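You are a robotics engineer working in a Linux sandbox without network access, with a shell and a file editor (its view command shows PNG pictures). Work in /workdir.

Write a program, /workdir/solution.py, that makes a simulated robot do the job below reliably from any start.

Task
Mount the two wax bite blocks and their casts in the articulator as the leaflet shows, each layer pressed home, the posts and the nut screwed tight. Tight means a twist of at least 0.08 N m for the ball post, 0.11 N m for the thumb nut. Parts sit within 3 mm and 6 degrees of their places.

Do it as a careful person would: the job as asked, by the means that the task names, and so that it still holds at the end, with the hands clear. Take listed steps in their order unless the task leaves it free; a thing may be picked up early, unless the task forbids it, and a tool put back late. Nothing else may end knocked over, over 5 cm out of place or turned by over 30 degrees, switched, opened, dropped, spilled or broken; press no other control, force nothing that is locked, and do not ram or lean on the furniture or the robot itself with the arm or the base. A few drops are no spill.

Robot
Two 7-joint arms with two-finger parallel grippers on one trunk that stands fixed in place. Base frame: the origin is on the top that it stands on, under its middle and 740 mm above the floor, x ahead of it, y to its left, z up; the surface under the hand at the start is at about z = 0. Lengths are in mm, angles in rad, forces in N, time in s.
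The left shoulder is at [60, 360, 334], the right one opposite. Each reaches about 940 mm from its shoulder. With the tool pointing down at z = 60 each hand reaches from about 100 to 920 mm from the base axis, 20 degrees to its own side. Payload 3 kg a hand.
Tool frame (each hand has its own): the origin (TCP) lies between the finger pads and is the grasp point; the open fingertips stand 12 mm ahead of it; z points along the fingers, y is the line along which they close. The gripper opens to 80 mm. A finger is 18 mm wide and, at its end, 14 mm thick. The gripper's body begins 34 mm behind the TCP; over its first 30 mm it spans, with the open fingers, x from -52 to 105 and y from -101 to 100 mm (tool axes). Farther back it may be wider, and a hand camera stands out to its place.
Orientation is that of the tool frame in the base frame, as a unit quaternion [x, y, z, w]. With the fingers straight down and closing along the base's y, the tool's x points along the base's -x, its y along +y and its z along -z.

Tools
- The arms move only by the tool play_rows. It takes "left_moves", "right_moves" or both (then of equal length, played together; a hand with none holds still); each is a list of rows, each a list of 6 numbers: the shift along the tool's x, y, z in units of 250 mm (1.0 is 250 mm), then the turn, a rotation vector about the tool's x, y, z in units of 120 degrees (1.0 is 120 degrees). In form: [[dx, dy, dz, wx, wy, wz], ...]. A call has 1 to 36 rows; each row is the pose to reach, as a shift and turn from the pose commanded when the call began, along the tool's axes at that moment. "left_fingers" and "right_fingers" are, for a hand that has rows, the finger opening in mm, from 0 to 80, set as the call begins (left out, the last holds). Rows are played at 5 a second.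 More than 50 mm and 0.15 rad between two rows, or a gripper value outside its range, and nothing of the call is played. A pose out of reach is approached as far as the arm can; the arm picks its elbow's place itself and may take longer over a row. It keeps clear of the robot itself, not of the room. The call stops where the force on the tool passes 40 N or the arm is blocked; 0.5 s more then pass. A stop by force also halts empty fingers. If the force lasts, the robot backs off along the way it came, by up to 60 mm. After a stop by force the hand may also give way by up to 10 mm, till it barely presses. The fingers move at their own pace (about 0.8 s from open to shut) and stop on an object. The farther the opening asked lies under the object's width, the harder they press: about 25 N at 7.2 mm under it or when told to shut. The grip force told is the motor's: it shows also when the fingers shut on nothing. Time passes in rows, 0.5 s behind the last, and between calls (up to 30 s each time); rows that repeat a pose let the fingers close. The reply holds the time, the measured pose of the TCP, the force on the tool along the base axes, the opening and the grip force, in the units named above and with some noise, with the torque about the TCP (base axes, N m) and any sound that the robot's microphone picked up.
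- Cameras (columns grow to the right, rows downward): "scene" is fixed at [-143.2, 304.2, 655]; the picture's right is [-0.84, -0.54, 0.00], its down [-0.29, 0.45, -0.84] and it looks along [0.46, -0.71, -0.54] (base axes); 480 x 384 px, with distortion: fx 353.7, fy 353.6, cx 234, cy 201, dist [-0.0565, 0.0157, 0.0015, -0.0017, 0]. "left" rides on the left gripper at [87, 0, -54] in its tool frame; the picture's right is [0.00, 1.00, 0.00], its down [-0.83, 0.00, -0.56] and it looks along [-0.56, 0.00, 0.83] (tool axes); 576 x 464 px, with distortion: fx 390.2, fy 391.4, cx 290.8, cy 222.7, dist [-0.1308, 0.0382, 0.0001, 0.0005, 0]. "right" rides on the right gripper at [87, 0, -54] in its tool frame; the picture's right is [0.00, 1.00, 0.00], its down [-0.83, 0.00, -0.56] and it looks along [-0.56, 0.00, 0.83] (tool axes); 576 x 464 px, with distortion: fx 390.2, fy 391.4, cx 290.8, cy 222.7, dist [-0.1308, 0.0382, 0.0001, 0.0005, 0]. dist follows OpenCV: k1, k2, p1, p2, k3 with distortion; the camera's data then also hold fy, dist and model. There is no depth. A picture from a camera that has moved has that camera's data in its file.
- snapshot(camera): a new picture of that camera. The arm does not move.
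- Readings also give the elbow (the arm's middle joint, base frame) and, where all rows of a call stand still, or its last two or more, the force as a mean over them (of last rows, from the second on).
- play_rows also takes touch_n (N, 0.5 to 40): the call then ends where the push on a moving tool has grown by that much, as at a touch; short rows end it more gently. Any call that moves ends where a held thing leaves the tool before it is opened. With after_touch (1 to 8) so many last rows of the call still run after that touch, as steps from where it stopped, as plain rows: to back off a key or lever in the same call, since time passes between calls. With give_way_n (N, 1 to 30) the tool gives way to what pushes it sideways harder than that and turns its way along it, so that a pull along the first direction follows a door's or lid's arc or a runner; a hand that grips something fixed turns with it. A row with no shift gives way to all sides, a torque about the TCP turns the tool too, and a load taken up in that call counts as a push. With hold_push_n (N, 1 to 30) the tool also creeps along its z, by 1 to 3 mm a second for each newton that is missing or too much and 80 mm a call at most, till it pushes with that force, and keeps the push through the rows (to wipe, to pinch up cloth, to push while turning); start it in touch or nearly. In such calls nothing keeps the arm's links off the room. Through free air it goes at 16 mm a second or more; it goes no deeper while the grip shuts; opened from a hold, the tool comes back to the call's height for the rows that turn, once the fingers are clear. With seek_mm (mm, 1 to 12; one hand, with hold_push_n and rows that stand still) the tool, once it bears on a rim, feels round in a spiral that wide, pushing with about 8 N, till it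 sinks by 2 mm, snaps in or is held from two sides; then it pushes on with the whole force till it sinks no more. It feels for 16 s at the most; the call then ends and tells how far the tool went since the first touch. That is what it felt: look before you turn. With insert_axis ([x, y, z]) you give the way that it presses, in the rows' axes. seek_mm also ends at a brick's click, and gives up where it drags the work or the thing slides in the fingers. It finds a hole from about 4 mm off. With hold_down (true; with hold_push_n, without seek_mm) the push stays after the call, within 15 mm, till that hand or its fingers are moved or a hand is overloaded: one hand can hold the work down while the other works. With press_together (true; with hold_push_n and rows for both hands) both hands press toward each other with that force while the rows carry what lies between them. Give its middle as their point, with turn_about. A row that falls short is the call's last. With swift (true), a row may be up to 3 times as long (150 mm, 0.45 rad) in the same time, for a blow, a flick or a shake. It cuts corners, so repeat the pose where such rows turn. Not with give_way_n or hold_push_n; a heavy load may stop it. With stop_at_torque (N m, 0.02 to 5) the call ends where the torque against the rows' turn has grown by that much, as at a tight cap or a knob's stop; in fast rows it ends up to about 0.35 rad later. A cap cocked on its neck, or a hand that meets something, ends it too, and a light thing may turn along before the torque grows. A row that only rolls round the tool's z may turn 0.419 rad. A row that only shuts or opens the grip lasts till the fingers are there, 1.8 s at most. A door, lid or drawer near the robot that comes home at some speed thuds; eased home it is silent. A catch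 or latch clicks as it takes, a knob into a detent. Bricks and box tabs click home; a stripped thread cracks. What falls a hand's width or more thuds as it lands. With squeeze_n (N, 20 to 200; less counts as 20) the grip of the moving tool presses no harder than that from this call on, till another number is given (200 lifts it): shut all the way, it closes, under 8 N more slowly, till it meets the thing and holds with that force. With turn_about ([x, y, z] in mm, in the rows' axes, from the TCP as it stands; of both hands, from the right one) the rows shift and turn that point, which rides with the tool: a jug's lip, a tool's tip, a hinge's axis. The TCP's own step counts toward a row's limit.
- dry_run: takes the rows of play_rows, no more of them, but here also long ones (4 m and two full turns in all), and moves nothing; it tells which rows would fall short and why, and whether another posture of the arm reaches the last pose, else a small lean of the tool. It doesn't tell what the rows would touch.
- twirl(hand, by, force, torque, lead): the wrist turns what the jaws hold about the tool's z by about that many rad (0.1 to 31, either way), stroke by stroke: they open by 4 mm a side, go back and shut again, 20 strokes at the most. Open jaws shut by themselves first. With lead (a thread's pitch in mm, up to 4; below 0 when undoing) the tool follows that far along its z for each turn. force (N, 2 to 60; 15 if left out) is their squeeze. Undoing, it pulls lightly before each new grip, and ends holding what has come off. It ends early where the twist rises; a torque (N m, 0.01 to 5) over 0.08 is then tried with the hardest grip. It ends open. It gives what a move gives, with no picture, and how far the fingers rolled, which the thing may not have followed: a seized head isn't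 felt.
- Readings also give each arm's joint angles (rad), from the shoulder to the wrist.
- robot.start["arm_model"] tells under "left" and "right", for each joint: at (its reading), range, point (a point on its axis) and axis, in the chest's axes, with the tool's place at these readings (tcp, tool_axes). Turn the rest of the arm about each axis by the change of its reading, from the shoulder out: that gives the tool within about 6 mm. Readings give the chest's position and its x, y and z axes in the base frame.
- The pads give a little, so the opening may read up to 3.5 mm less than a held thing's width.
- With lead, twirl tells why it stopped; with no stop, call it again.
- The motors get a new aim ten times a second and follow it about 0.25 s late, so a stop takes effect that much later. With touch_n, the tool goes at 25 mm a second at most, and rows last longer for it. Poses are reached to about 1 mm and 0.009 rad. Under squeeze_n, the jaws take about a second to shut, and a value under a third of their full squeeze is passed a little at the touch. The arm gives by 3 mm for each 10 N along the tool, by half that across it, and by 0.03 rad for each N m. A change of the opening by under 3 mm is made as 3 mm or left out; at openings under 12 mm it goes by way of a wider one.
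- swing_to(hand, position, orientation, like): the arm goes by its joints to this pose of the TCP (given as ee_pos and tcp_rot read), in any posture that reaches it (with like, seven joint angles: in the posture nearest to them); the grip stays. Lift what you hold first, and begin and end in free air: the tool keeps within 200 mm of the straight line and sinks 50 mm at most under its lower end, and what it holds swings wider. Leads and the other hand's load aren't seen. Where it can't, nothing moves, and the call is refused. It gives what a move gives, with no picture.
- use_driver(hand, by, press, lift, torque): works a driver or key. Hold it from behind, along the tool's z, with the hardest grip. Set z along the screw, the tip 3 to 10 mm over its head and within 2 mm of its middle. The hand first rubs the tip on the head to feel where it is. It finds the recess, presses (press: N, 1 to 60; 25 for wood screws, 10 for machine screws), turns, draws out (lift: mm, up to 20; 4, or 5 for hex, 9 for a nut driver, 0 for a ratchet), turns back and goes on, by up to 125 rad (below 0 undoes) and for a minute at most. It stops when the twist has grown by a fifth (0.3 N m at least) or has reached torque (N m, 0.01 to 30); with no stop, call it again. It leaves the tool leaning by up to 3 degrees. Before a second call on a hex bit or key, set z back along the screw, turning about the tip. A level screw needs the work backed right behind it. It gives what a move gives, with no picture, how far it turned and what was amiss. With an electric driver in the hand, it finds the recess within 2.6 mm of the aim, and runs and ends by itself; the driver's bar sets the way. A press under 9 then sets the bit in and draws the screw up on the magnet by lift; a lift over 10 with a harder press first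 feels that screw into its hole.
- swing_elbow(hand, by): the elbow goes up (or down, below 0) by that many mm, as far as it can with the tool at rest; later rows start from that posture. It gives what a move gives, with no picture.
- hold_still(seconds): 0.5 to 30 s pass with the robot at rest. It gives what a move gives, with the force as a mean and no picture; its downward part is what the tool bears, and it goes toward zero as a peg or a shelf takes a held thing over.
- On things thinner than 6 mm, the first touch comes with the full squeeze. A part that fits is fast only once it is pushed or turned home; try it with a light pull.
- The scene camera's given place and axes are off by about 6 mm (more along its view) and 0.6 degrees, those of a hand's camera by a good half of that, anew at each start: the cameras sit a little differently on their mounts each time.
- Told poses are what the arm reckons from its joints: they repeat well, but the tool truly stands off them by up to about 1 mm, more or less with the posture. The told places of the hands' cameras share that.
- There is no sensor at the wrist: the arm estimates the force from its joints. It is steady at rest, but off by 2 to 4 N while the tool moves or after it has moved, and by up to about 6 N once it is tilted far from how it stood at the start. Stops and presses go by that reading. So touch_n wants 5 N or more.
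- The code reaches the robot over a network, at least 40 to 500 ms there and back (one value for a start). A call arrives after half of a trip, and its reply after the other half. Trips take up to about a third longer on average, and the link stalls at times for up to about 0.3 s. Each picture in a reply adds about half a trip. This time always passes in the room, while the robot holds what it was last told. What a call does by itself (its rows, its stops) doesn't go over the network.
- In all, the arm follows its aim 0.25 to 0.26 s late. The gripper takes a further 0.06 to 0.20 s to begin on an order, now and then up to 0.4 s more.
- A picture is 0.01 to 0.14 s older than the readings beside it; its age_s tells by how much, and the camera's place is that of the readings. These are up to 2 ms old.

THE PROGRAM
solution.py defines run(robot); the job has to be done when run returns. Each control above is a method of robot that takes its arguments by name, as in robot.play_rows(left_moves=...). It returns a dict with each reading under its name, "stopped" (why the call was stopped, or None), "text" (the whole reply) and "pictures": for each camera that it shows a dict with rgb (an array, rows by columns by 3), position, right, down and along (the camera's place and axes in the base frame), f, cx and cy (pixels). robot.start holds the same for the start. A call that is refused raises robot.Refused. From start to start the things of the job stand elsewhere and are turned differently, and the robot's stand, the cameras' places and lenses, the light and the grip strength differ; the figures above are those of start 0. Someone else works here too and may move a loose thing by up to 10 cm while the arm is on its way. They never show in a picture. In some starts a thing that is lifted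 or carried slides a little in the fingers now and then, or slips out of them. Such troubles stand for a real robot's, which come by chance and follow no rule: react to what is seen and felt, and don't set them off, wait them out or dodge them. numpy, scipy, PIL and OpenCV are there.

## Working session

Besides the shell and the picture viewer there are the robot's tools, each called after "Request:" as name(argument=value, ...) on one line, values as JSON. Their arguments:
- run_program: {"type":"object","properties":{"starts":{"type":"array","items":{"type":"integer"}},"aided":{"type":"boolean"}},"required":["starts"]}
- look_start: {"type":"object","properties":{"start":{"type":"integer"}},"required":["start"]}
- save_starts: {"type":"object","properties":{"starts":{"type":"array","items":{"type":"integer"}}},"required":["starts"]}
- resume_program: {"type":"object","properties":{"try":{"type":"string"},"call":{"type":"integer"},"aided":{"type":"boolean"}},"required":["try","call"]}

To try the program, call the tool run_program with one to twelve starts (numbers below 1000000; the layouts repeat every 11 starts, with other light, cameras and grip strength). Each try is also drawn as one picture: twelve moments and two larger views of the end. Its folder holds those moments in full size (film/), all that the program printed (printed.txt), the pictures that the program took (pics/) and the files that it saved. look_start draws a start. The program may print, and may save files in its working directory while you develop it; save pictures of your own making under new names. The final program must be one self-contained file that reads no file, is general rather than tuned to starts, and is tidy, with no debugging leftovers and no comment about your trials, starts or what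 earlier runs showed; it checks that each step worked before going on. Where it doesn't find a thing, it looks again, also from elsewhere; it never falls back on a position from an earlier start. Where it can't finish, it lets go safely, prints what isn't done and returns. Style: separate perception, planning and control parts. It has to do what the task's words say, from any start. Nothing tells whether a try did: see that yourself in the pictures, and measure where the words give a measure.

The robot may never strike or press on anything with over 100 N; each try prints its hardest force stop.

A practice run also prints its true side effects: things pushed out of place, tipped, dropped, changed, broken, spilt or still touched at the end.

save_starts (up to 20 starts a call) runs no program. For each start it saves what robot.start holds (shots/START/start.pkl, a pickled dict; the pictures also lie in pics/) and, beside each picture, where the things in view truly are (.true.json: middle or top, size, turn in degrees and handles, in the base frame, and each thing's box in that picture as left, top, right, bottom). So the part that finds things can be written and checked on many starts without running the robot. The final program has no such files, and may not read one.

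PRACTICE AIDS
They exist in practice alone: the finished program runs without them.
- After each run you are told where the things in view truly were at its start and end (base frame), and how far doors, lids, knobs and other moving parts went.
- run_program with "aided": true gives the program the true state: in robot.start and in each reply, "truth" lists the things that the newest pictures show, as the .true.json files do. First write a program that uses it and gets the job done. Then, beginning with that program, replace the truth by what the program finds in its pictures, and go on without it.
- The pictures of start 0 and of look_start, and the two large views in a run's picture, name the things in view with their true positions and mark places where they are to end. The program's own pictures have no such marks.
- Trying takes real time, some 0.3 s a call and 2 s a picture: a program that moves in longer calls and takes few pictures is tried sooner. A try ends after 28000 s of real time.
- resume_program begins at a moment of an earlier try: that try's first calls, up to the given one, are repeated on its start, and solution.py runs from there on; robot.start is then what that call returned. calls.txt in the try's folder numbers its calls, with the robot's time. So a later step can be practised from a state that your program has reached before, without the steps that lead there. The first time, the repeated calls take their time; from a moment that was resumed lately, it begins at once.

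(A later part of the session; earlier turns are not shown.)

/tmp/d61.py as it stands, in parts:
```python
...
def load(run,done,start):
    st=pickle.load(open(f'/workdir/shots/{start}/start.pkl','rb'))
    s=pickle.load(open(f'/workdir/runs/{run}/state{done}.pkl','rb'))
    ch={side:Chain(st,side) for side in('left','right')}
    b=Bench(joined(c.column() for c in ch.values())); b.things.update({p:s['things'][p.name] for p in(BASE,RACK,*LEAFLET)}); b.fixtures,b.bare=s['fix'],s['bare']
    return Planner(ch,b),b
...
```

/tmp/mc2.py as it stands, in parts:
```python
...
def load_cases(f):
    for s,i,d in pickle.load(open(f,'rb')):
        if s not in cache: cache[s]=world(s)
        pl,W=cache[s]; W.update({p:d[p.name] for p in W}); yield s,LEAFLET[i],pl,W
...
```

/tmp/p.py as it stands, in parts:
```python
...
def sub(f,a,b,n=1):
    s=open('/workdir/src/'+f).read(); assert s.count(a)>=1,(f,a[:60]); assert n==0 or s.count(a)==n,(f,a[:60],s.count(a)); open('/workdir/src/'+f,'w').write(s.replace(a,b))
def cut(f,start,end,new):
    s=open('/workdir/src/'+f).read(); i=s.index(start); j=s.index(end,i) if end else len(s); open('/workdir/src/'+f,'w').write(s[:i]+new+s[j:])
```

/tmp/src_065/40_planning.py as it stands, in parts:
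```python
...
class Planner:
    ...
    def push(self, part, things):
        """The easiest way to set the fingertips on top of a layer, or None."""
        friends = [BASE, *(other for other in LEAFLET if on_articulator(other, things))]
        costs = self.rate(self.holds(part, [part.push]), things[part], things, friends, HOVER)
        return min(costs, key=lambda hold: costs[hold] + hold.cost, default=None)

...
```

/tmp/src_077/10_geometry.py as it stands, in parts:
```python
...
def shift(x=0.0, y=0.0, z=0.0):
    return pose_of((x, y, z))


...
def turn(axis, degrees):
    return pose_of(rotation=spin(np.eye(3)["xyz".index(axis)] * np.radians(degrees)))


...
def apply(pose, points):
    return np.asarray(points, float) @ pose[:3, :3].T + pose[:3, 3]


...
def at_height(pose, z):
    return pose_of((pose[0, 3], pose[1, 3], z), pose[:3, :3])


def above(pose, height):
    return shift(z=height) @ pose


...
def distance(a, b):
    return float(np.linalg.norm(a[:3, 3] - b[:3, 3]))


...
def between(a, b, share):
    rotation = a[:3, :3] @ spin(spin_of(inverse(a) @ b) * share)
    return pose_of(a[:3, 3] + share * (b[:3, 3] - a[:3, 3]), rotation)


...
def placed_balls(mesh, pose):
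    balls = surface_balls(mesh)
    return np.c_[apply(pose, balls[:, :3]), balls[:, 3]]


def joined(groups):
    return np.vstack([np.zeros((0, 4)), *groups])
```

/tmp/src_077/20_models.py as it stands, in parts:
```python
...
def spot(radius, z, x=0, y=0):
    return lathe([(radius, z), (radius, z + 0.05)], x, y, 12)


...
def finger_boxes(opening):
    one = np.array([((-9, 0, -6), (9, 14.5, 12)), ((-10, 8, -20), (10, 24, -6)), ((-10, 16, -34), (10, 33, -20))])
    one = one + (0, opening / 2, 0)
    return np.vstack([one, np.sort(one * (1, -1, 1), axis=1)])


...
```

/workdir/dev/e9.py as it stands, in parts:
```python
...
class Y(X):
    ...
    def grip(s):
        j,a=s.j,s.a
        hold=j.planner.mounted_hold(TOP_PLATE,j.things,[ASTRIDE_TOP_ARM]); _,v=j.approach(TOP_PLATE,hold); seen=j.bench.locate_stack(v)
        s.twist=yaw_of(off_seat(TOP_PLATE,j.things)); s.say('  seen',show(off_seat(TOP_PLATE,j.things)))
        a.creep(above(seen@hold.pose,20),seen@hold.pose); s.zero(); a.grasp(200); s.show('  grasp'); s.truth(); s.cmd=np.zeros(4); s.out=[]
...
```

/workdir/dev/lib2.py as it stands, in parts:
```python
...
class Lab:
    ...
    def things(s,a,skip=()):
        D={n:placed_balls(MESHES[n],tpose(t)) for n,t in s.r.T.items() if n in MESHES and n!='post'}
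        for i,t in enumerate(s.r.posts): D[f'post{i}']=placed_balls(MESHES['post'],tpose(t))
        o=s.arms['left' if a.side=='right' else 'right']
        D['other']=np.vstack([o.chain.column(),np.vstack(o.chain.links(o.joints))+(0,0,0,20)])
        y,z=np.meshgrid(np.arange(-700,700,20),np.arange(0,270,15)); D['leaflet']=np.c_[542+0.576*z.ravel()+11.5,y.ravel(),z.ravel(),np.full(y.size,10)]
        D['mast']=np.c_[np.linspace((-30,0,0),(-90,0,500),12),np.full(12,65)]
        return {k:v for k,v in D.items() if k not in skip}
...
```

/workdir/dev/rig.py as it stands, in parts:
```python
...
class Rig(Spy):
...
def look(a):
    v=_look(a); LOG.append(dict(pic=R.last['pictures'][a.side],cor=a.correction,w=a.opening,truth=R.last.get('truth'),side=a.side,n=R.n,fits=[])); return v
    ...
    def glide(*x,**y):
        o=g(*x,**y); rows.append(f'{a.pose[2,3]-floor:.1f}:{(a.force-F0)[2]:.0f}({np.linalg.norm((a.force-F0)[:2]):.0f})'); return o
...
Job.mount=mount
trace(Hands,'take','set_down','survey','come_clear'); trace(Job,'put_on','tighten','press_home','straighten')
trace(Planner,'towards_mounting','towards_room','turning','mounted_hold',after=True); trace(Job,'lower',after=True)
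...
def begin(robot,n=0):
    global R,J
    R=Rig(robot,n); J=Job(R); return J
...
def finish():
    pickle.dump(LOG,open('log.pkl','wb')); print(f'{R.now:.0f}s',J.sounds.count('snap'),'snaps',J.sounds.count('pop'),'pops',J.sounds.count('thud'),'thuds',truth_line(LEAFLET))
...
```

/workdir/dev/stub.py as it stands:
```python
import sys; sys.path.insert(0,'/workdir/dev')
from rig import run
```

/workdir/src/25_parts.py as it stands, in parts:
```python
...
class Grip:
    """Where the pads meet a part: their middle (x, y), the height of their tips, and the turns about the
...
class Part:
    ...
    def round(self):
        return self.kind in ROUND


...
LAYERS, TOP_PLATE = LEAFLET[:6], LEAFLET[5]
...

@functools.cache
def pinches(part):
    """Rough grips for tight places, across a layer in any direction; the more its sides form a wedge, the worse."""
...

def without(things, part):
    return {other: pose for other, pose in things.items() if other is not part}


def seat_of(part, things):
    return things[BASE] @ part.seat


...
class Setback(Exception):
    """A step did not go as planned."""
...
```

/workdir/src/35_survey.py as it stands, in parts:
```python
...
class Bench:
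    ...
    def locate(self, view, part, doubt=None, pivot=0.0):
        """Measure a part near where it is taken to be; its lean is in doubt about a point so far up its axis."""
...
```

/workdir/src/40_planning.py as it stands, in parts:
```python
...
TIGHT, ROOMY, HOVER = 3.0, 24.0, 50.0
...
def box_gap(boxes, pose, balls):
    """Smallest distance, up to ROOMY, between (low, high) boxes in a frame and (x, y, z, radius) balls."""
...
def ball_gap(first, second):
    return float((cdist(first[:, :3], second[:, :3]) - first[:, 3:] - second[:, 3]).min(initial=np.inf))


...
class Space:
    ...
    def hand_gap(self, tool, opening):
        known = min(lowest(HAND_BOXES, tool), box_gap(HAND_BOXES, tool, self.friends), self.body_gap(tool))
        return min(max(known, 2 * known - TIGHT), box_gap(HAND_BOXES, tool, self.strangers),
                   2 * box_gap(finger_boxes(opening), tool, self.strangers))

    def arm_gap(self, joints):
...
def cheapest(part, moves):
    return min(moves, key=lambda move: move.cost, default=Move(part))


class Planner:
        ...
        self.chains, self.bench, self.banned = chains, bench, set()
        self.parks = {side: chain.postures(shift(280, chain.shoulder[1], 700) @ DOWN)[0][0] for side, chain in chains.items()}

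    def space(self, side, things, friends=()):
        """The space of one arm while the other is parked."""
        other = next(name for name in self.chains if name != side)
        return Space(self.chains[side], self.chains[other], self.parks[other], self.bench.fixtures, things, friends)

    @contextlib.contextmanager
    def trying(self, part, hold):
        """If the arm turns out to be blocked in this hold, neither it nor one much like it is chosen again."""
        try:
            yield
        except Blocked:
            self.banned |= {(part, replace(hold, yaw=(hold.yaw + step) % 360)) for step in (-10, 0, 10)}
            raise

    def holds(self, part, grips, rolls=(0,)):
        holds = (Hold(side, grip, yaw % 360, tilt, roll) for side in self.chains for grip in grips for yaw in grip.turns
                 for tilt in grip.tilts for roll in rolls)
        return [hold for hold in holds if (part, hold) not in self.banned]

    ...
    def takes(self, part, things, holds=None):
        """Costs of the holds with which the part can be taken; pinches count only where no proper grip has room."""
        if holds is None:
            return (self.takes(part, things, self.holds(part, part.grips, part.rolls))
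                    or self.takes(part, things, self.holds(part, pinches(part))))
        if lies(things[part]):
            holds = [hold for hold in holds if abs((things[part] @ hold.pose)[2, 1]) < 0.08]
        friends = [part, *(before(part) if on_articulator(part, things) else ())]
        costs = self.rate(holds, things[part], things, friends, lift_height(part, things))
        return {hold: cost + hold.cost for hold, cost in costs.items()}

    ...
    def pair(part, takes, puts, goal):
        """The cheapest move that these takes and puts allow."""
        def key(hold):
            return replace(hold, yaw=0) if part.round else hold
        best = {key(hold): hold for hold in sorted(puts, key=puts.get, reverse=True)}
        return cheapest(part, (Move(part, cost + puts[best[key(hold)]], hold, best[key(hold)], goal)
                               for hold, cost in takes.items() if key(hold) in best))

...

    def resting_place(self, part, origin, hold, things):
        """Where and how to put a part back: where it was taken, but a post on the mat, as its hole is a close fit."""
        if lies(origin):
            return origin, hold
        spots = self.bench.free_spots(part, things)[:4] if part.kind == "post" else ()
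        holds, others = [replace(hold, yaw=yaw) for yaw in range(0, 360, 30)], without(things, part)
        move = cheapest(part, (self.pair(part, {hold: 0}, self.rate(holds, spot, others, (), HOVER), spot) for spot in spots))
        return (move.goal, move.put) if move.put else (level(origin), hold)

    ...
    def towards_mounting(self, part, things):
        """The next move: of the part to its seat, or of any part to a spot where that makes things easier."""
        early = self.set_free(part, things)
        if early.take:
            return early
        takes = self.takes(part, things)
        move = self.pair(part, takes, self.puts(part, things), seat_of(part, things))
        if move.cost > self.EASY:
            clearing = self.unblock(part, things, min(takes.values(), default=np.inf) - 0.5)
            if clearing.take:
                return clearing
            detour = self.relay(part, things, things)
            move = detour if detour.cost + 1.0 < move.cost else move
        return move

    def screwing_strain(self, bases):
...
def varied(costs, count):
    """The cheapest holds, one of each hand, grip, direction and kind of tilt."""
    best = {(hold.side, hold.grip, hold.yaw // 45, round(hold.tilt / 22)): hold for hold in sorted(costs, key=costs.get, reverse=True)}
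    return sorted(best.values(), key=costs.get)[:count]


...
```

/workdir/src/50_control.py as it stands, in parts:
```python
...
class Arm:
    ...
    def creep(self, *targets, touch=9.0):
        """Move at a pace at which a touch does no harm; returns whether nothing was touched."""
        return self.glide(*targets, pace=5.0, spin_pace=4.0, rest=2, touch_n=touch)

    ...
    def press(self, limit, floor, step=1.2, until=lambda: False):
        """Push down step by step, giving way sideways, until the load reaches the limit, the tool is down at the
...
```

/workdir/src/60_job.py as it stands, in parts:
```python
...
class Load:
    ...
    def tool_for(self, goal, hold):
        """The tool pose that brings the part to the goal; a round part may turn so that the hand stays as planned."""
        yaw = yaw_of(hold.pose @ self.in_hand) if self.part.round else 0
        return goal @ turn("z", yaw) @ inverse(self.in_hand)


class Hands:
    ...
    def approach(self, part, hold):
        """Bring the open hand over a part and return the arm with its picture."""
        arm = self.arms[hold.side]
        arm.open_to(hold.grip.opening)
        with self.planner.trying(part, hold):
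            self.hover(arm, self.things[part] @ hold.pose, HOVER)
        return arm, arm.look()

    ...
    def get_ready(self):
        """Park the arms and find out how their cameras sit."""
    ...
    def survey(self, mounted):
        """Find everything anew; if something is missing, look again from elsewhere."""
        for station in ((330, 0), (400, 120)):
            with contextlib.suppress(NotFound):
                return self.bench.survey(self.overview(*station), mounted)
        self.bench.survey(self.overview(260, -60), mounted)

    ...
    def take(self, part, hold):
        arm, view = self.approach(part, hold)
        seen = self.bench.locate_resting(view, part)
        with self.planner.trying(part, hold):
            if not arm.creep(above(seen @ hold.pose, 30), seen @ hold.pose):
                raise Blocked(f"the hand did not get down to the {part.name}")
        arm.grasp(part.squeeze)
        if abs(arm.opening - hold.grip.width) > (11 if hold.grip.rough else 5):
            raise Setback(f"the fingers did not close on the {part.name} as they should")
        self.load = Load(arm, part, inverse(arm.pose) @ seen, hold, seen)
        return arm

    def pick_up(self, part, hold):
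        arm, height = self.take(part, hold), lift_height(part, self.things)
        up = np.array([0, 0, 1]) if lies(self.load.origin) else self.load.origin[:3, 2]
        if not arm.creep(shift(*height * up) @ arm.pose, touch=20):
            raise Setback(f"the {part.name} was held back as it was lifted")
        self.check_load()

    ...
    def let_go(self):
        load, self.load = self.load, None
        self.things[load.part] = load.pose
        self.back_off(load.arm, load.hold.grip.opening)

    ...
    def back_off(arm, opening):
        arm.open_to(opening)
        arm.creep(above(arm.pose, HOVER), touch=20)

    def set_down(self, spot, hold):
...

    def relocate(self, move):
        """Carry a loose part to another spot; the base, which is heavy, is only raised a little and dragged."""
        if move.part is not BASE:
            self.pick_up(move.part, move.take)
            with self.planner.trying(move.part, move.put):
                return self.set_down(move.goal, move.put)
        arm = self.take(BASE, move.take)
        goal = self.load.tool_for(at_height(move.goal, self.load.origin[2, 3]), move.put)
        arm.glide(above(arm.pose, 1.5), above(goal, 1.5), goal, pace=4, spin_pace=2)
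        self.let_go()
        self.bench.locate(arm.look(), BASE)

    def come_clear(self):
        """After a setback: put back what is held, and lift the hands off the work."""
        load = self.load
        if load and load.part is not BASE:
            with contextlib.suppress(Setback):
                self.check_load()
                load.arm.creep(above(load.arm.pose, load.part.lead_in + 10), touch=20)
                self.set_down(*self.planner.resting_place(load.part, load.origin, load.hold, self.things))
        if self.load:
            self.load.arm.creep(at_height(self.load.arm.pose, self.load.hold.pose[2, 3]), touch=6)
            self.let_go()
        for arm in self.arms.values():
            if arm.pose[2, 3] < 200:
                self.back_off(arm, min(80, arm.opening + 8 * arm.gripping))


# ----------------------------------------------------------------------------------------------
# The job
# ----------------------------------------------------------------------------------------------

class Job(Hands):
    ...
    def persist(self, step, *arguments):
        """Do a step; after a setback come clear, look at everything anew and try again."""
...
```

```bash
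cd /workdir; cat solution.py; cat /tmp/mc2.py /tmp/mc3.py /tmp/d100.py; grep -n "BOXES\|def finger_boxes\|def gripper_boxes\|def placed_balls" -A3 src/20_models.py | head -70
```

```text
import sys; sys.path.insert(0,'/workdir/dev')
from rig import *
def run(robot):
    j=begin(robot); P=j.planner; R=j.arms['left'].robot
    try:
        j.get_ready(); j.survey([])
        for part,z,tests in((LEAFLET[3],20.3,[((0,8),90,47,(0,40)),((0,-2),90,-31,(30,0)),((0,17),0,53,(-30,0)),((9,10),45,-31,(30,0)),((0,-2),0,53,(0,-30)),((0,17),0,-26,(-20,20))]),(LEAFLET[0],20,[((0,0),0,47,(0,-25)),((0,-8),0,-31,(-25,0))]),(LEAFLET[1],27,[((0,-14),0,47,(-20,0)),((0,0),0,-26,(20,0))])):
            for pt,yaw,tilt,d in tests:
                g=Grip((*pt,z),tuple((yaw+k)%360 for k in range(0,360,45)),0,0,rough=True,tilts=(tilt,)); q=j.things[part]; goal=q@shift(*d)
                tk=P.takes(part,j.things,P.holds(part,[g])); tk={h:c for h,c in tk.items() if P.takes(part,{**j.things,part:goal},[h])}
                if not tk: print('skip'); continue
                h=min(tk,key=tk.get); a,v=j.approach(part,h); q=j.bench.locate(v,part); q0=tpose(R.T[part.kind]); tool=q@h.pose
                a.creep(above(tool,6)); F0=a.force; L=a.press(5,tool[2,3]-10); zz=a.pose[2,3]-tool[2,3]
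                a.glide(shift(*q[:3,:3]@(*d,0))@a.pose,pace=3,rest=2); F=a.force-F0; a.creep(above(a.pose,50),touch=20); a.look()
                q1=tpose(R.T[part.kind]); j.things[part]=q1; o=inverse(q0)@q1
                print(part.kind[:3],pt,h.yaw,tilt,'want',d,'got',o[:2,3].round(),round(yaw_of(o)),'z',round(zz,1),'F',L[2].round(),F.round(),R.T[part.kind].get('tilt'))
    except Exception: traceback.print_exc(file=OUT); print(traceback.format_exc()[-400:])
import sys; sys.path.insert(0,'/tmp')
from mc import *
from why2 import why
cache={}
def load_cases(f):
    for s,i,d in pickle.load(open(f,'rb')):
        if s not in cache: cache[s]=world(s)
        pl,W=cache[s]; W.update({p:d[p.name] for p in W}); yield s,LEAFLET[i],pl,W
if __name__=='__main__':
  for s,part,pl,T in load_cases(sys.argv[1]):
    t=time.time(); m=pl.unblock(part,T,np.inf)
    print(s,part.name,T[part][:2,3].round(),round(yaw_of(T[part])),'->',m.part.name if m.take else 'NONE',f'{time.time()-t:.0f}s',flush=True)
    if not m.take: why(pl,T,part,T[part],50,[part],pl.holds(part,part.grips,part.rolls)[::1 if not part.round else 7],0)
import sys; sys.path.insert(0,'/tmp')
from mc2 import *
for s,part,pl,T in load_cases(sys.argv[1]):
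    if part not in LAYERS: continue
    tk=pl.takes(part,T,pl.holds(part,pinches(part))); t=time.time(); m=pl.shove(part,T)
    print(s,part.kind[:3],T[part][:2,3].round(),len(tk),f'{m.cost:.1f}',f'{time.time()-t:.0f}s',end=' | ',flush=True)
import sys,time; sys.path.insert(0,'/tmp')
from why2 import *
import surveys
P,b=load('084_start100',3,'1'); T=b.things; part=LEAFLET[3]
L=pickle.load(open('runs/084_start100/log.pkl','rb')); S=[x for x in L if abs(x['pic']['position'][2]-450)<20][:6]
O=surveys.overview(dict(looks=S)); b.survey(O,list(LEAFLET[:3]))
im=np.dstack([b.bare*np.uint8(120)]*3)
for f in b.fixtures[b.fixtures[:,3]==9]: cv2.circle(im,(int((f[1]+900)/2),int(f[0]/2)),2,(0,0,255),-1)
cv2.imwrite('/tmp/pv.png',im)
for i in range(5):
    t=time.time(); m=P.towards_mounting(part,T)
    print(m.part.name,round(m.cost,1),fmt(m.take),fmt(m.put),None if m.goal is None else m.goal[:3,3].round(),round(time.time()-t,1),'s')
    if not m.take or distance(m.goal,seat_of(part,T))<1: break
    T[m.part]=m.goal
77:PALM_BOXES = np.array([
78-    ((-19, -100, -60), (19, 100, -35)), ((-25, -102, -112), (25, 102, -60)), ((-31, -45, -112), (31, 45, -60)),
79-    ((-52, -19, -84), (0, 19, -45)), ((-47, -30, -190), (47, 30, -110)), ((-33, -47, -190), (33, 47, -110)),
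80-    ((-38, -93, -162), (38, 0, -112)), ((-6, 0, -127), (6, 104, -110))], float)
81:CAMERA_BOXES = np.array([
82-    ((0, -8, -100), (55, 8, -78)), ((55, -8, -90), (80, 8, -66)),
83-    ((76, -18, -84), (105, 18, -47)), ((100, -18, -76), (114, 18, -58))], float)
84:HAND_BOXES = np.vstack([PALM_BOXES, CAMERA_BOXES])
85-FINGER_PAD = ((8.7, 0.1, 9.6, -5.6), (8.5, 0.2, 9.6, 9.7), (5.8, 0.2, 10.2, 11.9))
86-FINGER_BACK = ((8.8, 9.6, 14.4, -5.8), (8.7, 9.5, 14.3, 8.5), (7.3, 9.8, 14.5, 10.8))
87-FINGER_SHANK = ((10, 23, 33, -34), (9.2, 8.2, 15.5, -5.9))
--
95:def finger_boxes(opening):
96-    one = np.array([((-9, 0, -6), (9, 14.5, 12)), ((-10, 8, -20), (10, 24, -6)), ((-10, 16, -34), (10, 33, -20))])
97-    one = one + (0, opening / 2, 0)
98-    return np.vstack([one, np.sort(one * (1, -1, 1), axis=1)])
--
101:def gripper_boxes(opening):
102:    return np.vstack([HAND_BOXES, finger_boxes(opening)])
```

```bash
cd /workdir; sed -n 1,76p src/20_models.py; cat runs/090_start7/printed.txt; cat /tmp/mc.py | head -40; cat /tmp/why2.py
```

```text
# ----------------------------------------------------------------------------------------------
# The kit. In a part's frame x runs across, y to the rear and z up from where the part rests.
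# ----------------------------------------------------------------------------------------------

KEYS = ((18, 13), (-18, 13), (0, -16))
STUDS = ((50, 64), (-50, 64))
PEG = (0, -68)
PLATE_OUTLINE = mirrored([(0, -29), (15.3, -27.9), (24.1, -24.9), (30.1, -19.9), (33.7, -12.8), (34.9, 0),
                          (33.7, 12.8), (30.1, 19.9), (24.1, 24.9), (15.3, 27.9), (0, 29)])
CAST_OUTLINE = mirrored([(0, -30.4), (19, -24.9), (33, 2), (33, 20), (25, 28.5)])
CAST_ARCH = [(0, -22), (8.5, -18.4), (15, -9.6), (19.6, 1), (22, 11), (23.5, 23.5)]
WAX_ARCH = [(0, -15.2), (7.6, -12), (14.3, -4.6), (18.7, 5.3), (21.6, 15.5), (23.5, 27.4)]


def keys(z, places=KEYS):
    return [lathe([(3.5, z), (3.2, z + 2.5), (2, z + 5)], x, y, 10) for x, y in places]


def spot(radius, z, x=0, y=0):
    return lathe([(radius, z), (radius, z + 0.05)], x, y, 12)


def heel(side):
    angles = np.arange(8) * np.pi / 4
    return [np.c_[side * (x + half_width * np.cos(angles)), np.full(8, y), z + half_height * np.sin(angles)]
            for x, half_width, y, z, half_height in ((23.1, 13.2, 21, 15.1, 7.6), (23.8, 9.9, 29, 14.6, 4.9),
                                                     (24.2, 5.5, 33.6, 11.6, 5.5))]


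MESHES = {
    "base": Mesh(
        slab(rounded(mirrored([(22, -90), (40, -20), (40, 35), (66, 46), (66, 80)]), 4), 3.5, 13, (0, 60)),
        spot(6.8, 13), *keys(13), lathe([(3.9, 13), (3.6, 16), (2.2, 19)], *PEG, 10),
        *[lathe([(3, 13), (3, 21.5), (2, 22.5)], x, y, 10) for x, y in STUDS]),
    "white plate": Mesh(prism(PLATE_OUTLINE, [(1, 0), (1, 6.5), (0.93, 13.5), (0.99, 19), (0.985, 20)]), *keys(20)),
    "horseshoe cast": Mesh(
        prism(CAST_OUTLINE, [(1, 0), (1, 6.8)]), heel(1), heel(-1),
        sweep(CAST_ARCH, [(8.2, 6.6), (12.8, 14.9), (12.1, 17.6), (-7.9, 19.8), (-12.2, 15), (-8.1, 6.7)]),
        sweep(CAST_ARCH, [(6.4, 19.4), (4.8, 24.9), (3, 26.4), (-3.8, 26.4), (-4.3, 25.3), (-7.7, 19.6)], 0.9, 17)),
    "horseshoe block": Mesh(
        sweep(WAX_ARCH, [(9.3, 0.9), (8.3, 5.8), (-7.9, 6.5), (-9.6, 1.2)]),
        sweep(WAX_ARCH, [(8.2, 5.8), (5.7, 13), (5.9, 17), (4.4, 20.2), (-5, 20.2), (-6.4, 17), (-6, 12), (-8, 5.8)], 0.93)),
    "palate block": Mesh(
        sweep(WAX_ARCH, [(9.3, 20.1), (7, 15.5), (-6.1, 11.8), (-9.5, 19.7)]),
        sweep(WAX_ARCH, [(6.7, 15.5), (4.9, 3.2), (4.2, 0.8), (-4.6, 0.8), (-6.4, 3.5), (-6.6, 13.1)], 0.94),
        [np.c_[np.array([15.1, 6.3, -6.3, -15.1]) * scale, np.full(4, y), [19.2, 20, 20, 19.2]]
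         for scale, y in ((0.3, -8), (1, 26))]),
    "keyed cast": Mesh(
        prism(CAST_OUTLINE, [(1, 8.8), (1, 21.3)]), *keys(21.3),
        sweep([(0, -20), (7, -17.5), (13, -11), (17.5, -2), (20.5, 9), (22, 21)],
              [(6.5, 8.8), (4.5, 2), (0, 0), (-4.5, 2), (-6.5, 8.8)], 1, 11)),
    "blue plate": Mesh(
        prism(PLATE_OUTLINE, [(0.99, 0), (1, 1.5), (1, 6.5), (0.91, 10), (0.99, 14.8)]),
        prism(PLATE_OUTLINE, [(1, 14.8), (1, 20.2)]), *keys(20.2, [(0, 18)]),
        lathe([(3, 20.2), (3, 36), (2, 37)], sides=10)),
    "post": Mesh(lathe([(9, 0), (9, 66), (9.4, 66.5), (9.4, 93), (3, 101), (3, 107), (4.3, 108.5), (5, 111),
                        (4.3, 113.5), (2.5, 115.3), (0.5, 116)])),
    "incisal table": Mesh(lathe([(14.7, 0), (14.5, 9.5), (16, 9.6), (16, 13)], sides=28)),
    "top arm": Mesh(
        slab(rounded(mirrored([(12, -81), (16, -30), (16, 40), (62, 52), (62, 76)]), 3), 9.2, 17, (0, 60)),
        *[spot(3.4, 17, 0, y) for y in (0, 18, PEG[1])], lathe([(8.8, 0), (8.8, 9.2)], *PEG, 12),
        *[lathe([(10.2, 0), (10.2, 9.2)], x, y, 12) for x, y in STUDS]),
    "thumb nut": Mesh(lathe([(8, 0), (8, 4), (13.1, 4.1), (13.1, 14.8)], sides=24), spot(3.2, 14.8)),
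    "incisal pin": Mesh(lathe([(0.8, 0), (2.9, 5), (2.9, 113), (7, 113.1), (7, 127)], sides=14)),
    "rack": Mesh(block((-22, 22), (-78, 78), (0, 34))),
}


# ----------------------------------------------------------------------------------------------
# The hand, in the tool frame
# ----------------------------------------------------------------------------------------------

DOWN = turn("y", 180)
PAD_CENTRE = 3.0
pal (0, 8) 135 47 want (0, 40) got [-0. -1.] -1 z -0.0 F 7.0 [-2. -1. -0.] 0
pal (0, -2) 315 -31 want (30, 0) got [28. -1.] -1 z -1.2 F 6.0 [-2.  4.  8.] 0
pal (0, 17) 180 53 want (-30, 0) got [-20.  -1.] 1 z -0.0 F 12.0 [ 0. -3. 11.] 0
pal (9, 10) 315 -31 want (30, 0) got [27.  0.] -1 z -0.1 F 6.0 [-1.  3.  6.] 0
skip
pal (0, 17) 270 -26 want (-20, 20) got [-8.  0.] 2 z 0.6 F 6.0 [-0.  0. -2.] 0
whi (0, 0) 0 47 want (0, -25) got [ -6. -19.] 0 z -0.5 F 6.0 [1. 0. 6.] 0
whi (0, -8) 225 -31 want (-25, 0) got [-23.  -1.] -2 z 0.6 F 6.0 [-0. -3.  3.] 0
hor (0, -14) 45 47 want (-20, 0) got [-19.   1.] 0 z -1.3 F 8.0 [-0. -5.  5.] 0
hor (0, 0) 225 -26 want (20, 0) got [21.  0.] 0 z -0.5 F 6.0 [0. 3. 8.] 0
import sys,time,pickle,os; sys.path.insert(0,'/workdir/dev')
from feas import *
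def world(s):
    pl,W=setup(s); f=f'/tmp/room{s}.pkl'
    if os.path.exists(f): d=pickle.load(open(f,'rb')); W.update({p:d[p.name] for p in W}); return pl,W
    for k in range(4):
        m=pl.towards_room(W)
        if not m.take: break
        W[m.part]=m.goal
    pickle.dump({p.name:q for p,q in W.items()},open(f,'wb')); return pl,W
def cases(s,pl,W,n,parts):
    rng=np.random.default_rng(s)
    for i in parts:
        part=LEAFLET[i]; T=assembled(part,W); k=0
        ped=np.array([(60,360,10,70),(60,-360,10,70.)])
        others=joined([ped,pl.bench.fixtures[pl.bench.fixtures[:,2]<60],*(placed_balls(p.mesh,q) for p,q in without(T,part).items())])
        for _ in range(n*20):
            a=rng.uniform(0,2*np.pi); r=rng.uniform(50,100); q=shift(r*np.cos(a),r*np.sin(a))@T[part]@turn('z',rng.uniform(-8,8))
            if ball_gap(placed_balls(part.mesh,q),others)>17 and q[0,3]>90:
                yield i,{**T,part:q}; k+=1
                if k==n: break
if __name__=='__main__':
    cv2.setNumThreads(1); out=[]
    for s in map(int,sys.argv[2:]):
        pl,W=world(s); row={}
        for i,T in itertools.chain(cases(s,pl,W,20,(3,)),cases(s,pl,W,12,(0,1)),cases(s,pl,W,4,(4,5,9))):
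            ok=bool(pl.takes(LEAFLET[i],T)); row.setdefault(i,[]).append(ok)
            if not ok: out.append((s,i,{p.name:q for p,q in T.items()}))
        print(s,{i:f'{sum(v)}/{len(v)}' for i,v in row.items()},flush=True)
    pickle.dump(out,open(sys.argv[1],'wb'))
import sys; sys.path.insert(0,'/tmp')
from lr import *
def why(pl,W,part,pose,rise,friends,H,n=12):
    rows=[]
    for side in('left','right'):
        sp=pl.space(side,W,friends); named={p.name:placed_balls(p.mesh,q) for p,q in W.items()}
        F=pl.bench.fixtures; named.update(trunk=F[:12],leaflet=F[F[:,3]==10],clutter=F[F[:,3]==9])
        Hs=[h for h in H if h.side==side]
        if not Hs: continue
        T=np.array([pose@h.pose for h in Hs]); J,S=sp.chain.postures(*(shift(z=z)@T for z in(rise,rise/2,0)))
        for h,t,j,s in zip(Hs,T,J,S):
            g={'body':min(sp.body_gap(above(t,z)) for z in(0,rise/2,rise))}
            for k,b in named.items():
                fr=any(k==p.name for p in friends)
                x=min(box_gap(HAND_BOXES,shift(z=z)@t,b) for z in(0,rise/2,rise)); g['H '+k]=max(x,2*x-3) if fr else x
                if not fr: g['F '+k]=2*box_gap(finger_boxes(h.grip.opening),t,b)
            g['floor']=lowest(HAND_BOXES,t)
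            if np.isfinite(s): g['arm']=min(sp.arm_gap(j),sp.arm_gap(sp.chain.solve(t,j)[0][0]))
            w=sorted(g,key=g.get)[:3]; rows.append((g[w[0]],f'   {fmt(h):22s} strain {s:.1f} '+', '.join(f'{k} {g[k]:.0f}' for k in w)+f' fingerlow {lowest(finger_boxes(18),t):.1f} tcp {t[:3,3].round()}'))
    for r in sorted([r for r in rows if n or "inf" not in r[1]],reverse=True)[:n or 1]: print(r[1].split(" fingerlow")[0] if not n else r[1])
if __name__=='__main__':
    P,b=load('079_start60',7,'5'); T=b.things; part=LEAFLET[7]
    hs=[h for h in P.holds(part,part.grips) if abs((T[part]@h.pose)[2,1])<0.08 and h.tilt in FOR_LYING]
    why(P,T,part,T[part],50,[part],hs,20)
```

```bash
cd /workdir; cat /tmp/p.py; cp -r src /tmp/src_c14; python - <<'E'
import sys; sys.path.insert(0,'/tmp')
from p import sub
import re
s=open('src/25_parts.py').read()
a=s.index('@functools.cache\ndef pinches'); b=s.index('def without(')
s=s[:a]+'''def fingertips(part):
    """Rough grips with the shut fingertips on top of a layer, by which it can be dragged."""
    return [Grip(tuple(np.add(part.push.point, (x, y, 0))), tuple(range(0, 360, 15)), 0, 0, np.hypot(x, y) / 15, True,
                 tilts=(0, -14, -26, -31, 18, 33, 47, 53))
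            for x, y in ((0, 0), (10, 0), (-10, 0), (0, 10), (0, -10)) if part in LAYERS]


'''+s[b:]
open('src/25_parts.py','w').write(s)
sub('40_planning.py','''        """Costs of the holds with which the part can be taken; pinches count only where no proper grip has room."""
        if holds is None:
            return (self.takes(part, things, self.holds(part, part.grips, part.rolls))
                    or self.takes(part, things, self.holds(part, pinches(part))))
''','''        """Costs of the holds, of these or of all, with which the part can be taken."""
        holds = self.holds(part, part.grips, part.rolls) if holds is None else holds
''')
sub('40_planning.py','''        return min(max(known, 2 * known - TIGHT), box_gap(HAND_BOXES, tool, self.strangers),
                   2 * box_gap(finger_boxes(opening), tool, self.strangers))
''','''        fingers = finger_boxes(opening)
        return min(max(known, 2 * known - TIGHT), box_gap(HAND_BOXES, tool, self.strangers),
                   2 * box_gap(fingers, tool, self.strangers), 2 * box_gap(fingers, tool, self.columns) - 9)
''')
sub('40_planning.py','''    def resting_place(self''','''    def drag(self, part, things):
        """A move that slides a layer under the fingertips to where there is more room to take it."""
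        touches = self.takes(part, things, self.holds(part, fingertips(part)))
        balls = joined([self.bench.fixtures, *(placed_balls(other.mesh, pose) for other, pose in without(things, part).items())])
        balls, moves = balls[np.linalg.norm(balls[:, :3] - things[part][:3, 3], axis=1) < 220], []
        for yaw, reach in itertools.product(range(0, 360, 30), (25, 50, 80)) if touches else ():
            goal = shift(*apply(turn("z", yaw), (reach, 0, 0))) @ things[part]
            swept = joined(placed_balls(part.mesh, between(things[part], goal, share))[::3] for share in (0.25, 0.5, 0.75, 1))
            if ball_gap(swept, balls) > 6:
                moved = {**things, part: goal}
                move = self.pair(part, touches, self.takes(part, moved, varied(touches, 6)), goal)
                if move.take:
                    moves.append(replace(move, cost=move.cost + min(self.takes(part, moved).values(), default=40 - reach / 10)))
        return cheapest(part, moves)

    def resting_place(self''')
sub('40_planning.py','''            move = detour if detour.cost + 1.0 < move.cost else move
        return move
''','''            move = detour if detour.cost + 1.0 < move.cost else move
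        return move if move.take else self.drag(part, things)
''')
E
cat dev/core.py | head; cat > /tmp/mc3.py <<'E'
import sys; sys.path.insert(0,'/tmp')
from mc2 import *
cv2.setNumThreads(1)
for s,part,pl,T in load_cases(sys.argv[1]):
    if part not in LAYERS: continue
    t=time.time(); T=dict(T); o=[]; p0=T[part][:2,3].round()
    for i in range(6):
        m=pl.towards_mounting(part,T)
        if not m.take: o.append('NONE'); break
        if m.part is part and distance(m.goal,seat_of(part,T))<1: o.append(f'ok{m.cost:.0f}'); break
        o.append((f'drag{distance(m.goal,T[part]):.0f}' if m.take.grip.width==0 else m.part.kind[:3])+f':{m.cost:.0f}'); T[m.part]=m.goal
    print(s,part.kind[:3],p0,*o,f'{time.time()-t:.0f}s',flush=True)
E
(timeout 570 python /tmp/mc3.py /tmp/mcA.pkl > /tmp/a.txt 2>&1 &  timeout 570 python /tmp/mc3.py /tmp/mcB.pkl > /tmp/b.txt 2>&1; wait); cat /tmp/a.txt /tmp/b.txt
```

```text
import re
def sub(f,a,b,n=1):
    s=open('/workdir/src/'+f).read(); assert s.count(a)>=1,(f,a[:60]); assert n==0 or s.count(a)==n,(f,a[:60],s.count(a)); open('/workdir/src/'+f,'w').write(s.replace(a,b))
def cut(f,start,end,new):
    s=open('/workdir/src/'+f).read(); i=s.index(start); j=s.index(end,i) if end else len(s); open('/workdir/src/'+f,'w').write(s[:i]+new+s[j:])
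import glob
for _f in sorted(glob.glob('/workdir/src/*.py')):
    exec(compile(open(_f).read(),_f,'exec'))
11 whi [ 178. -380.] drag50:5 ok2 32s
12 pal [ 219. -250.] drag50:4 ok3 19s
12 pal [ 133. -259.] drag80:8 ok3 12s
12 pal [ 147. -257.] drag25:5 ok1 13s
12 pal [ 151. -267.] drag25:8 pal:3 ok0 19s
12 pal [ 138. -273.] NONE 6s
12 pal [ 138. -254.] drag25:6 ok1 15s
12 hor [340.  42.] drag80:0 ok0 23s
12 hor [349.  47.] drag80:0 ok0 23s
13 pal [ 130. -263.] drag50:8 ok3 12s
13 pal [ 112. -253.] drag50:8 ok2 13s
13 pal [ 232. -302.] key:2 ok4 15s
13 pal [ 119. -252.] drag25:5 ok2 13s
13 pal [ 127. -262.] drag50:7 ok2 11s
13 pal [ 131. -262.] drag50:8 ok1 11s
13 hor [289. -52.] drag50:0 ok0 21s
13 hor [260. -59.] inc:2 ok1 12s
14 pal [ 269. -296.] key:2 ok2 7s
14 pal [ 174. -339.] drag50:13 pal:4 ok0 14s
14 pal [ 157. -296.] drag80:7 ok3 12s
14 pal [ 148. -273.] drag80:5 ok1 15s
14 pal [ 135. -250.] drag80:3 ok1 21s
14 hor [323.  39.] drag50:0 ok0 25s
14 hor [369. -46.] drag25:0 ok0 24s
15 whi [ 172. -408.] drag50:5 ok2 30s
16 pal [ 136. -272.] drag80:5 ok1 19s
16 pal [ 107. -252.] drag80:5 ok0 18s
16 pal [ 124. -258.] drag80:4 ok0 19s
17 pal [ 157. -295.] drag25:7 ok3 14s
17 pal [ 139. -278.] drag80:7 ok1 15s
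17 pal [ 175. -332.] key:5 pal:3 ok0 16s
17 pal [ 173. -336.] key:5 pal:5 ok0 16s
17 hor [345.  34.] key:3 drag80:0 ok0 32s
17 hor [282. -70.] key:3 drag80:0 ok0 30s
18 pal [ 115. -260.] drag80:6 ok1 13s
18 hor [265. -54.] drag80:0 ok0 27s
19 whi [ 185. -377.] drag50:4 ok3 30s
19 hor [ 376. -298.] top:3 ok0 9s
20 pal [ 173. -310.] key:0 pal:5 ok1 13s
20 pal [ 150. -283.] drag50:6 ok0 13s
20 pal [ 151. -293.] drag80:8 ok1 13s
20 hor [257. -11.] inc:2 ok0 13s
21 pal [ 136. -264.] key:2 drag50:5 ok1 18s
21 pal [  94. -239.] key:2 drag50:7 ok1 16s
21 pal [ 101. -243.] key:2 drag50:6 ok1 18s
21 pal [ 101. -248.] key:2 drag50:43 drag50:7 ok1 27s
21 pal [ 159. -277.] key:2 drag50:5 ok1 21s
21 pal [  94. -247.] key:2 drag50:43 drag50:8 ok1 25s
```

```bash
cd /workdir; python - <<'E'
import sys; sys.path.insert(0,'/tmp')
from p import sub,cut
cut('60_job.py','    def relocate(self, move):','    def come_clear(self):','''    def relocate(self, move):
        """Bring a loose part to another spot."""
        if move.part is BASE:
            return self.shift_base(move)
        if not move.take.grip.width:
            return self.drag(move)
        self.pick_up(move.part, move.take)
        with self.planner.trying(move.part, move.put):
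            return self.set_down(move.goal, move.put)

    def shift_base(self, move):
        """The base is heavy, so it is only raised a little."""
        arm = self.take(BASE, move.take)
        goal = self.load.tool_for(at_height(move.goal, self.load.origin[2, 3]), move.put)
        arm.glide(above(arm.pose, 1.5), above(goal, 1.5), goal, pace=4, spin_pace=2)
        self.let_go()
        self.bench.locate(arm.look(), BASE)

    def drag(self, move):
        """Slide a layer along under the shut fingertips; should it stay behind, another touch is chosen next time."""
        arm, view = self.approach(move.part, move.take)
        tool = self.bench.locate(view, move.part) @ move.take.pose
        self.planner.ban(move.part, move.take)
        if not arm.creep(above(tool, 6)):
            raise Setback(f"the hand did not get down to the {move.part.name}")
        arm.press(8, tool[2, 3] - 8, step=0.8)
        arm.glide(shift(*(move.goal @ move.take.pose - tool)[:2, 3]) @ arm.pose, pace=3, rest=2)
        self.back_off(arm, 0)
        self.things[move.part] = move.goal
        self.bench.locate(arm.look(), move.part)

''')
cut('40_planning.py','    @contextlib.contextmanager','    def holds(self','''    def ban(self, part, hold):
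        """Neither this hold nor one much like it is chosen again."""
        self.banned |= {(part, replace(hold, yaw=(hold.yaw + step) % 360)) for step in range(-15, 16, 5)}

    @contextlib.contextmanager
    def trying(self, part, hold):
        """Ban the hold if the arm turns out to be blocked in it."""
        try:
            yield
        except Blocked:
            self.ban(part, hold)
            raise

''')
sub('60_job.py','(11 if hold.grip.rough else 5)','(8 if hold.grip.rough else 5)')
E
sed -i "s/trace(Hands,'take','set_down'/trace(Hands,'take','drag','set_down'/" dev/rig.py
cat > solution.py <<'E'
import sys; sys.path.insert(0,'/workdir/dev')
from rig import *
def run(robot):
    j=begin(robot)
    try:
        j.get_ready(); j.mounted+=LEAFLET[:3]; j.sounds+=['snap']*3; j.survey(j.mounted); j.persist(j.mount,LEAFLET[3])
    except Exception: traceback.print_exc(file=OUT); print(traceback.format_exc()[-400:])
    finally: finish()
E
timeout 500 python /tmp/d100.py
```

```text
palate bite block 11.9 l w0 y315 t-26 r0 l w0 y315 t-26 r0 [ 187. -294.   -1.] 7.2 s
palate bite block 5.3 l w63 y90 t33 r0 l w63 y90 t33 r0 [230. -20.   0.] 4.1 s
palate bite block 0.1 l w62 y90 t0 r0 l w62 y90 t0 r0 [ 252. -169.   73.] 3.6 s
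```

Request:
resume_program(try="083_start100", call=140)

```text
start 100: the program ran to its end; ended at 585 s after 142 calls; force stops 0; side effects: none; picture: runs/091_start100/film.png
truly, at the start (base frame, mm): articulator base middle [254.0, -170.0, 12.0], turned -93.0 degrees; articulator top arm middle [475.0, -162.0, 9.0], turned 0.0 degrees; incisal pin middle [399.0, -375.0, 69.0], turned -78.0 degrees; white-topped mounting plate middle [216.0, -39.0, 13.0], turned -92.0 degrees; horseshoe master cast middle [317.0, -34.0, 14.0], turned -95.0 degrees; horseshoe bite block middle [418.0, -25.0, 10.0], turned -84.0 degrees; palate bite block middle [205.0, -299.0, 10.0], turned -110.0 degrees; keyed master cast middle [321.0, -295.0, 13.0], turned -88.0 degrees; blue-topped mounting plate middle [410.0, -295.0, 19.0], turned -89.0 degrees; ball post middle [295.0, -397.0, 64.0], turned 102.0 degrees; ball post middle [349.0, -386.0, 64.0], turned 102.0 degrees; incisal table middle [150.0, 20.0, 7.0], turned 93.0 degrees; thumb nut middle [430.0, 44.0, 8.0], turned 108.0 degrees; bite leaflet middle [642.0, -160.0, 133.0], turned -90.0 degrees; post holder middle [349.0, -386.0, 17.0], turned -78.0 degrees; orange towel middle [251.0, -583.0, 18.0], its own corners [[272.0, -569.0, 3.0], [321.0, -685.0, 12.0], [185.0, -613.0, 6.0], [235.0, -440.0, 3.0]], 34% lying open
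truly, at the end (base frame, mm): articulator base middle [254.0, -170.0, 12.0], turned -93.0 degrees; articulator top arm middle [475.0, -162.0, 9.0], turned 0.0 degrees; incisal pin middle [399.0, -375.0, 69.0], turned -78.0 degrees; white-topped mounting plate middle [259.0, -171.0, 26.0], turned -93.0 degrees; horseshoe master cast middle [258.0, -170.0, 47.0], turned -93.0 degrees; horseshoe bite block middle [252.0, -170.0, 64.0], turned -93.0 degrees; palate bite block middle [252.0, -170.0, 85.0], turned -93.0 degrees; keyed master cast middle [321.0, -295.0, 13.0], turned -88.0 degrees; blue-topped mounting plate middle [410.0, -295.0, 19.0], turned -89.0 degrees; ball post middle [295.0, -397.0, 64.0], turned 101.0 degrees; ball post middle [349.0, -386.0, 64.0], turned 102.0 degrees; incisal table middle [150.0, 20.0, 7.0], turned 93.0 degrees; thumb nut middle [430.0, 44.0, 8.0], turned 108.0 degrees; post holder middle [349.0, -386.0, 17.0], turned -78.0 degrees; blue stone cast middle [244.0, 130.0, 11.0], turned -95.0 degrees; knock-out disc middle [435.0, 130.0, 4.0], turned -90.0 degrees
Trying again: the palate bite block was held back as it was lifted.
584s 4 snaps 0 pops 0 thuds
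```

```bash
cd /workdir; grep -v "fit " runs/091_start100/trace.txt | cut -c1-220
```

```text
[16 292s] survey (white-topped plate, horseshoe cast, horseshoe bite block)
[29 310s] ===== palate bite block
[29 310s] towards_mounting palate bite block . -> <palate bite block 11.4 l w0 y315 t-26 r0 > l w0 y315 t-26 r0 @[ 187.4 -295.6   -0.6 -118.2    0. ]>
[29 310s] drag <palate bite block 11.4 l w0 y315 t-26 r0 > l w0 y315 t-26 r0 @[ 187.4 -295.6   -0.6 -118.2    0. ]>
[50 365s]    press over floor 13.3:1(0) 12.3:2(0) 11.2:1(1) 11.2:1(1) 10.3:1(1) 9.3:2(2) 8.3:1(1) 8.3:1(1) 7.8:3(1) 8.0:4(1) 7.9:5(2) 7.7:7(3) 7.8:6(0) 7.7:8(1)
[53 375s] towards_mounting palate bite block . -> <palate bite block 4.5 l w51 y180 t40 r0 > l w51 y180 t40 r0 @[240.  -10.    0.   19.1   0. ]>
[53 375s] take palate bite block l w51 y180 t40 r0
[62 419s]    grasp w=48.5 f=20.5
[63 422s] set_down [240.  -10.    0.   19.1   0. ] l w51 y180 t40 r0
[76 454s]    press over floor 6.7:-0(1) 4.9:0(1) 4.1:1(1) 3.2:1(1) 1.9:2(2) 1.7:5(2) 1.6:8(3)
[79 460s] towards_mounting palate bite block . -> <palate bite block 0.0 l w62 y270 t0 r0 > l w62 y270 t0 r0 @[ 252.9 -169.8   73.7  -93.     0. ]>
[79 460s] take palate bite block l w62 y270 t0 r0
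[88 480s]    grasp w=60.7 f=20.3
[89 482s]    ! stopped in row 8 (left hand): the held thing left the tool; the commanded pose is now the measured one
[89 482s] SETBACK the palate bite block was held back as it was lifted
[89 482s] come_clear
[90 484s] set_down [240.4  -8.7  -0.9  19.9   0. ] l w62 y270 t0 r0
[92 484s] SETBACK the palate bite block does not sit in the fingers as it was taken
[93 487s]    ! stopped in row 9 (left hand): the force on the tool changed by as much as was asked; the commanded pose now lies on the row's line, as far along as the tool got
[96 496s] survey (white-topped plate, horseshoe cast, horseshoe bite block)
[110 515s] ===== palate bite block
[110 515s] towards_mounting palate bite block . -> <palate bite block 0.1 l w62 y270 t0 r0 > l w62 y270 t0 r0 @[ 252.7 -169.7   73.5  -93.     0.1]>
[110 515s] take palate bite block l w62 y270 t0 r0
[118 547s]    grasp w=60.7 f=20.0
[122 556s] put_on l w62 y270 t0 r0
[138 578s]    ! heard: snap
[138 578s]    press over floor 9.1:-0(0) 8.0:0(0) 6.9:0(0) 6.9:0(0) 5.9:-0(1) 4.8:0(2) 4.8:0(2) 3.9:1(1) 3.4:2(1) 2.9:3(3)
[139 579s] lower [ 259.4 -171.    90.9 -171.2  175.7] -> -0.07
[142 584s] inspect palate bite block [ 0.4 -0.5 -0.1  0.9  1. ]
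[142 584s] press_home palate bite block
[142 584s] TRUE  loose 0
```

```bash
cd /workdir; cp dev/stub.py solution.py; cat /tmp/snd.py
```

```text
import sys,re,glob
for pat in sys.argv[1:]:
  for d in sorted(glob.glob(f'/workdir/runs/{pat}*')):
    try: L=open(d+'/trace.txt').read().splitlines()
    except: continue
    out=[];
    for l in L:
        m=re.search(r'===== (.*)',l)
        if m: out.append('\n   '+''.join(w[0] for w in m.group(1).split())+':' if 0 else ' |'+m.group(1).split()[0][:3]+m.group(1).split()[-1][0]+':')
        if 'press_home' in l and 0: out.append('H')
        if 'press over floor' in l:
            f=[int(x) for x in re.findall(r':(-?\d+)\(',l)]; out.append(f'[{max(f)}]')
        if 'heard' in l: out.append(''.join({'snap':'s','pop':'P','thud':'T','crack':'C'}[w] for w in re.findall('snap|pop|thud|crack',l.split('heard')[1])))
        if 'SETBACK' in l: out.append('!')
    print(d.split('/')[-1][:11],''.join(out)[:330])
```

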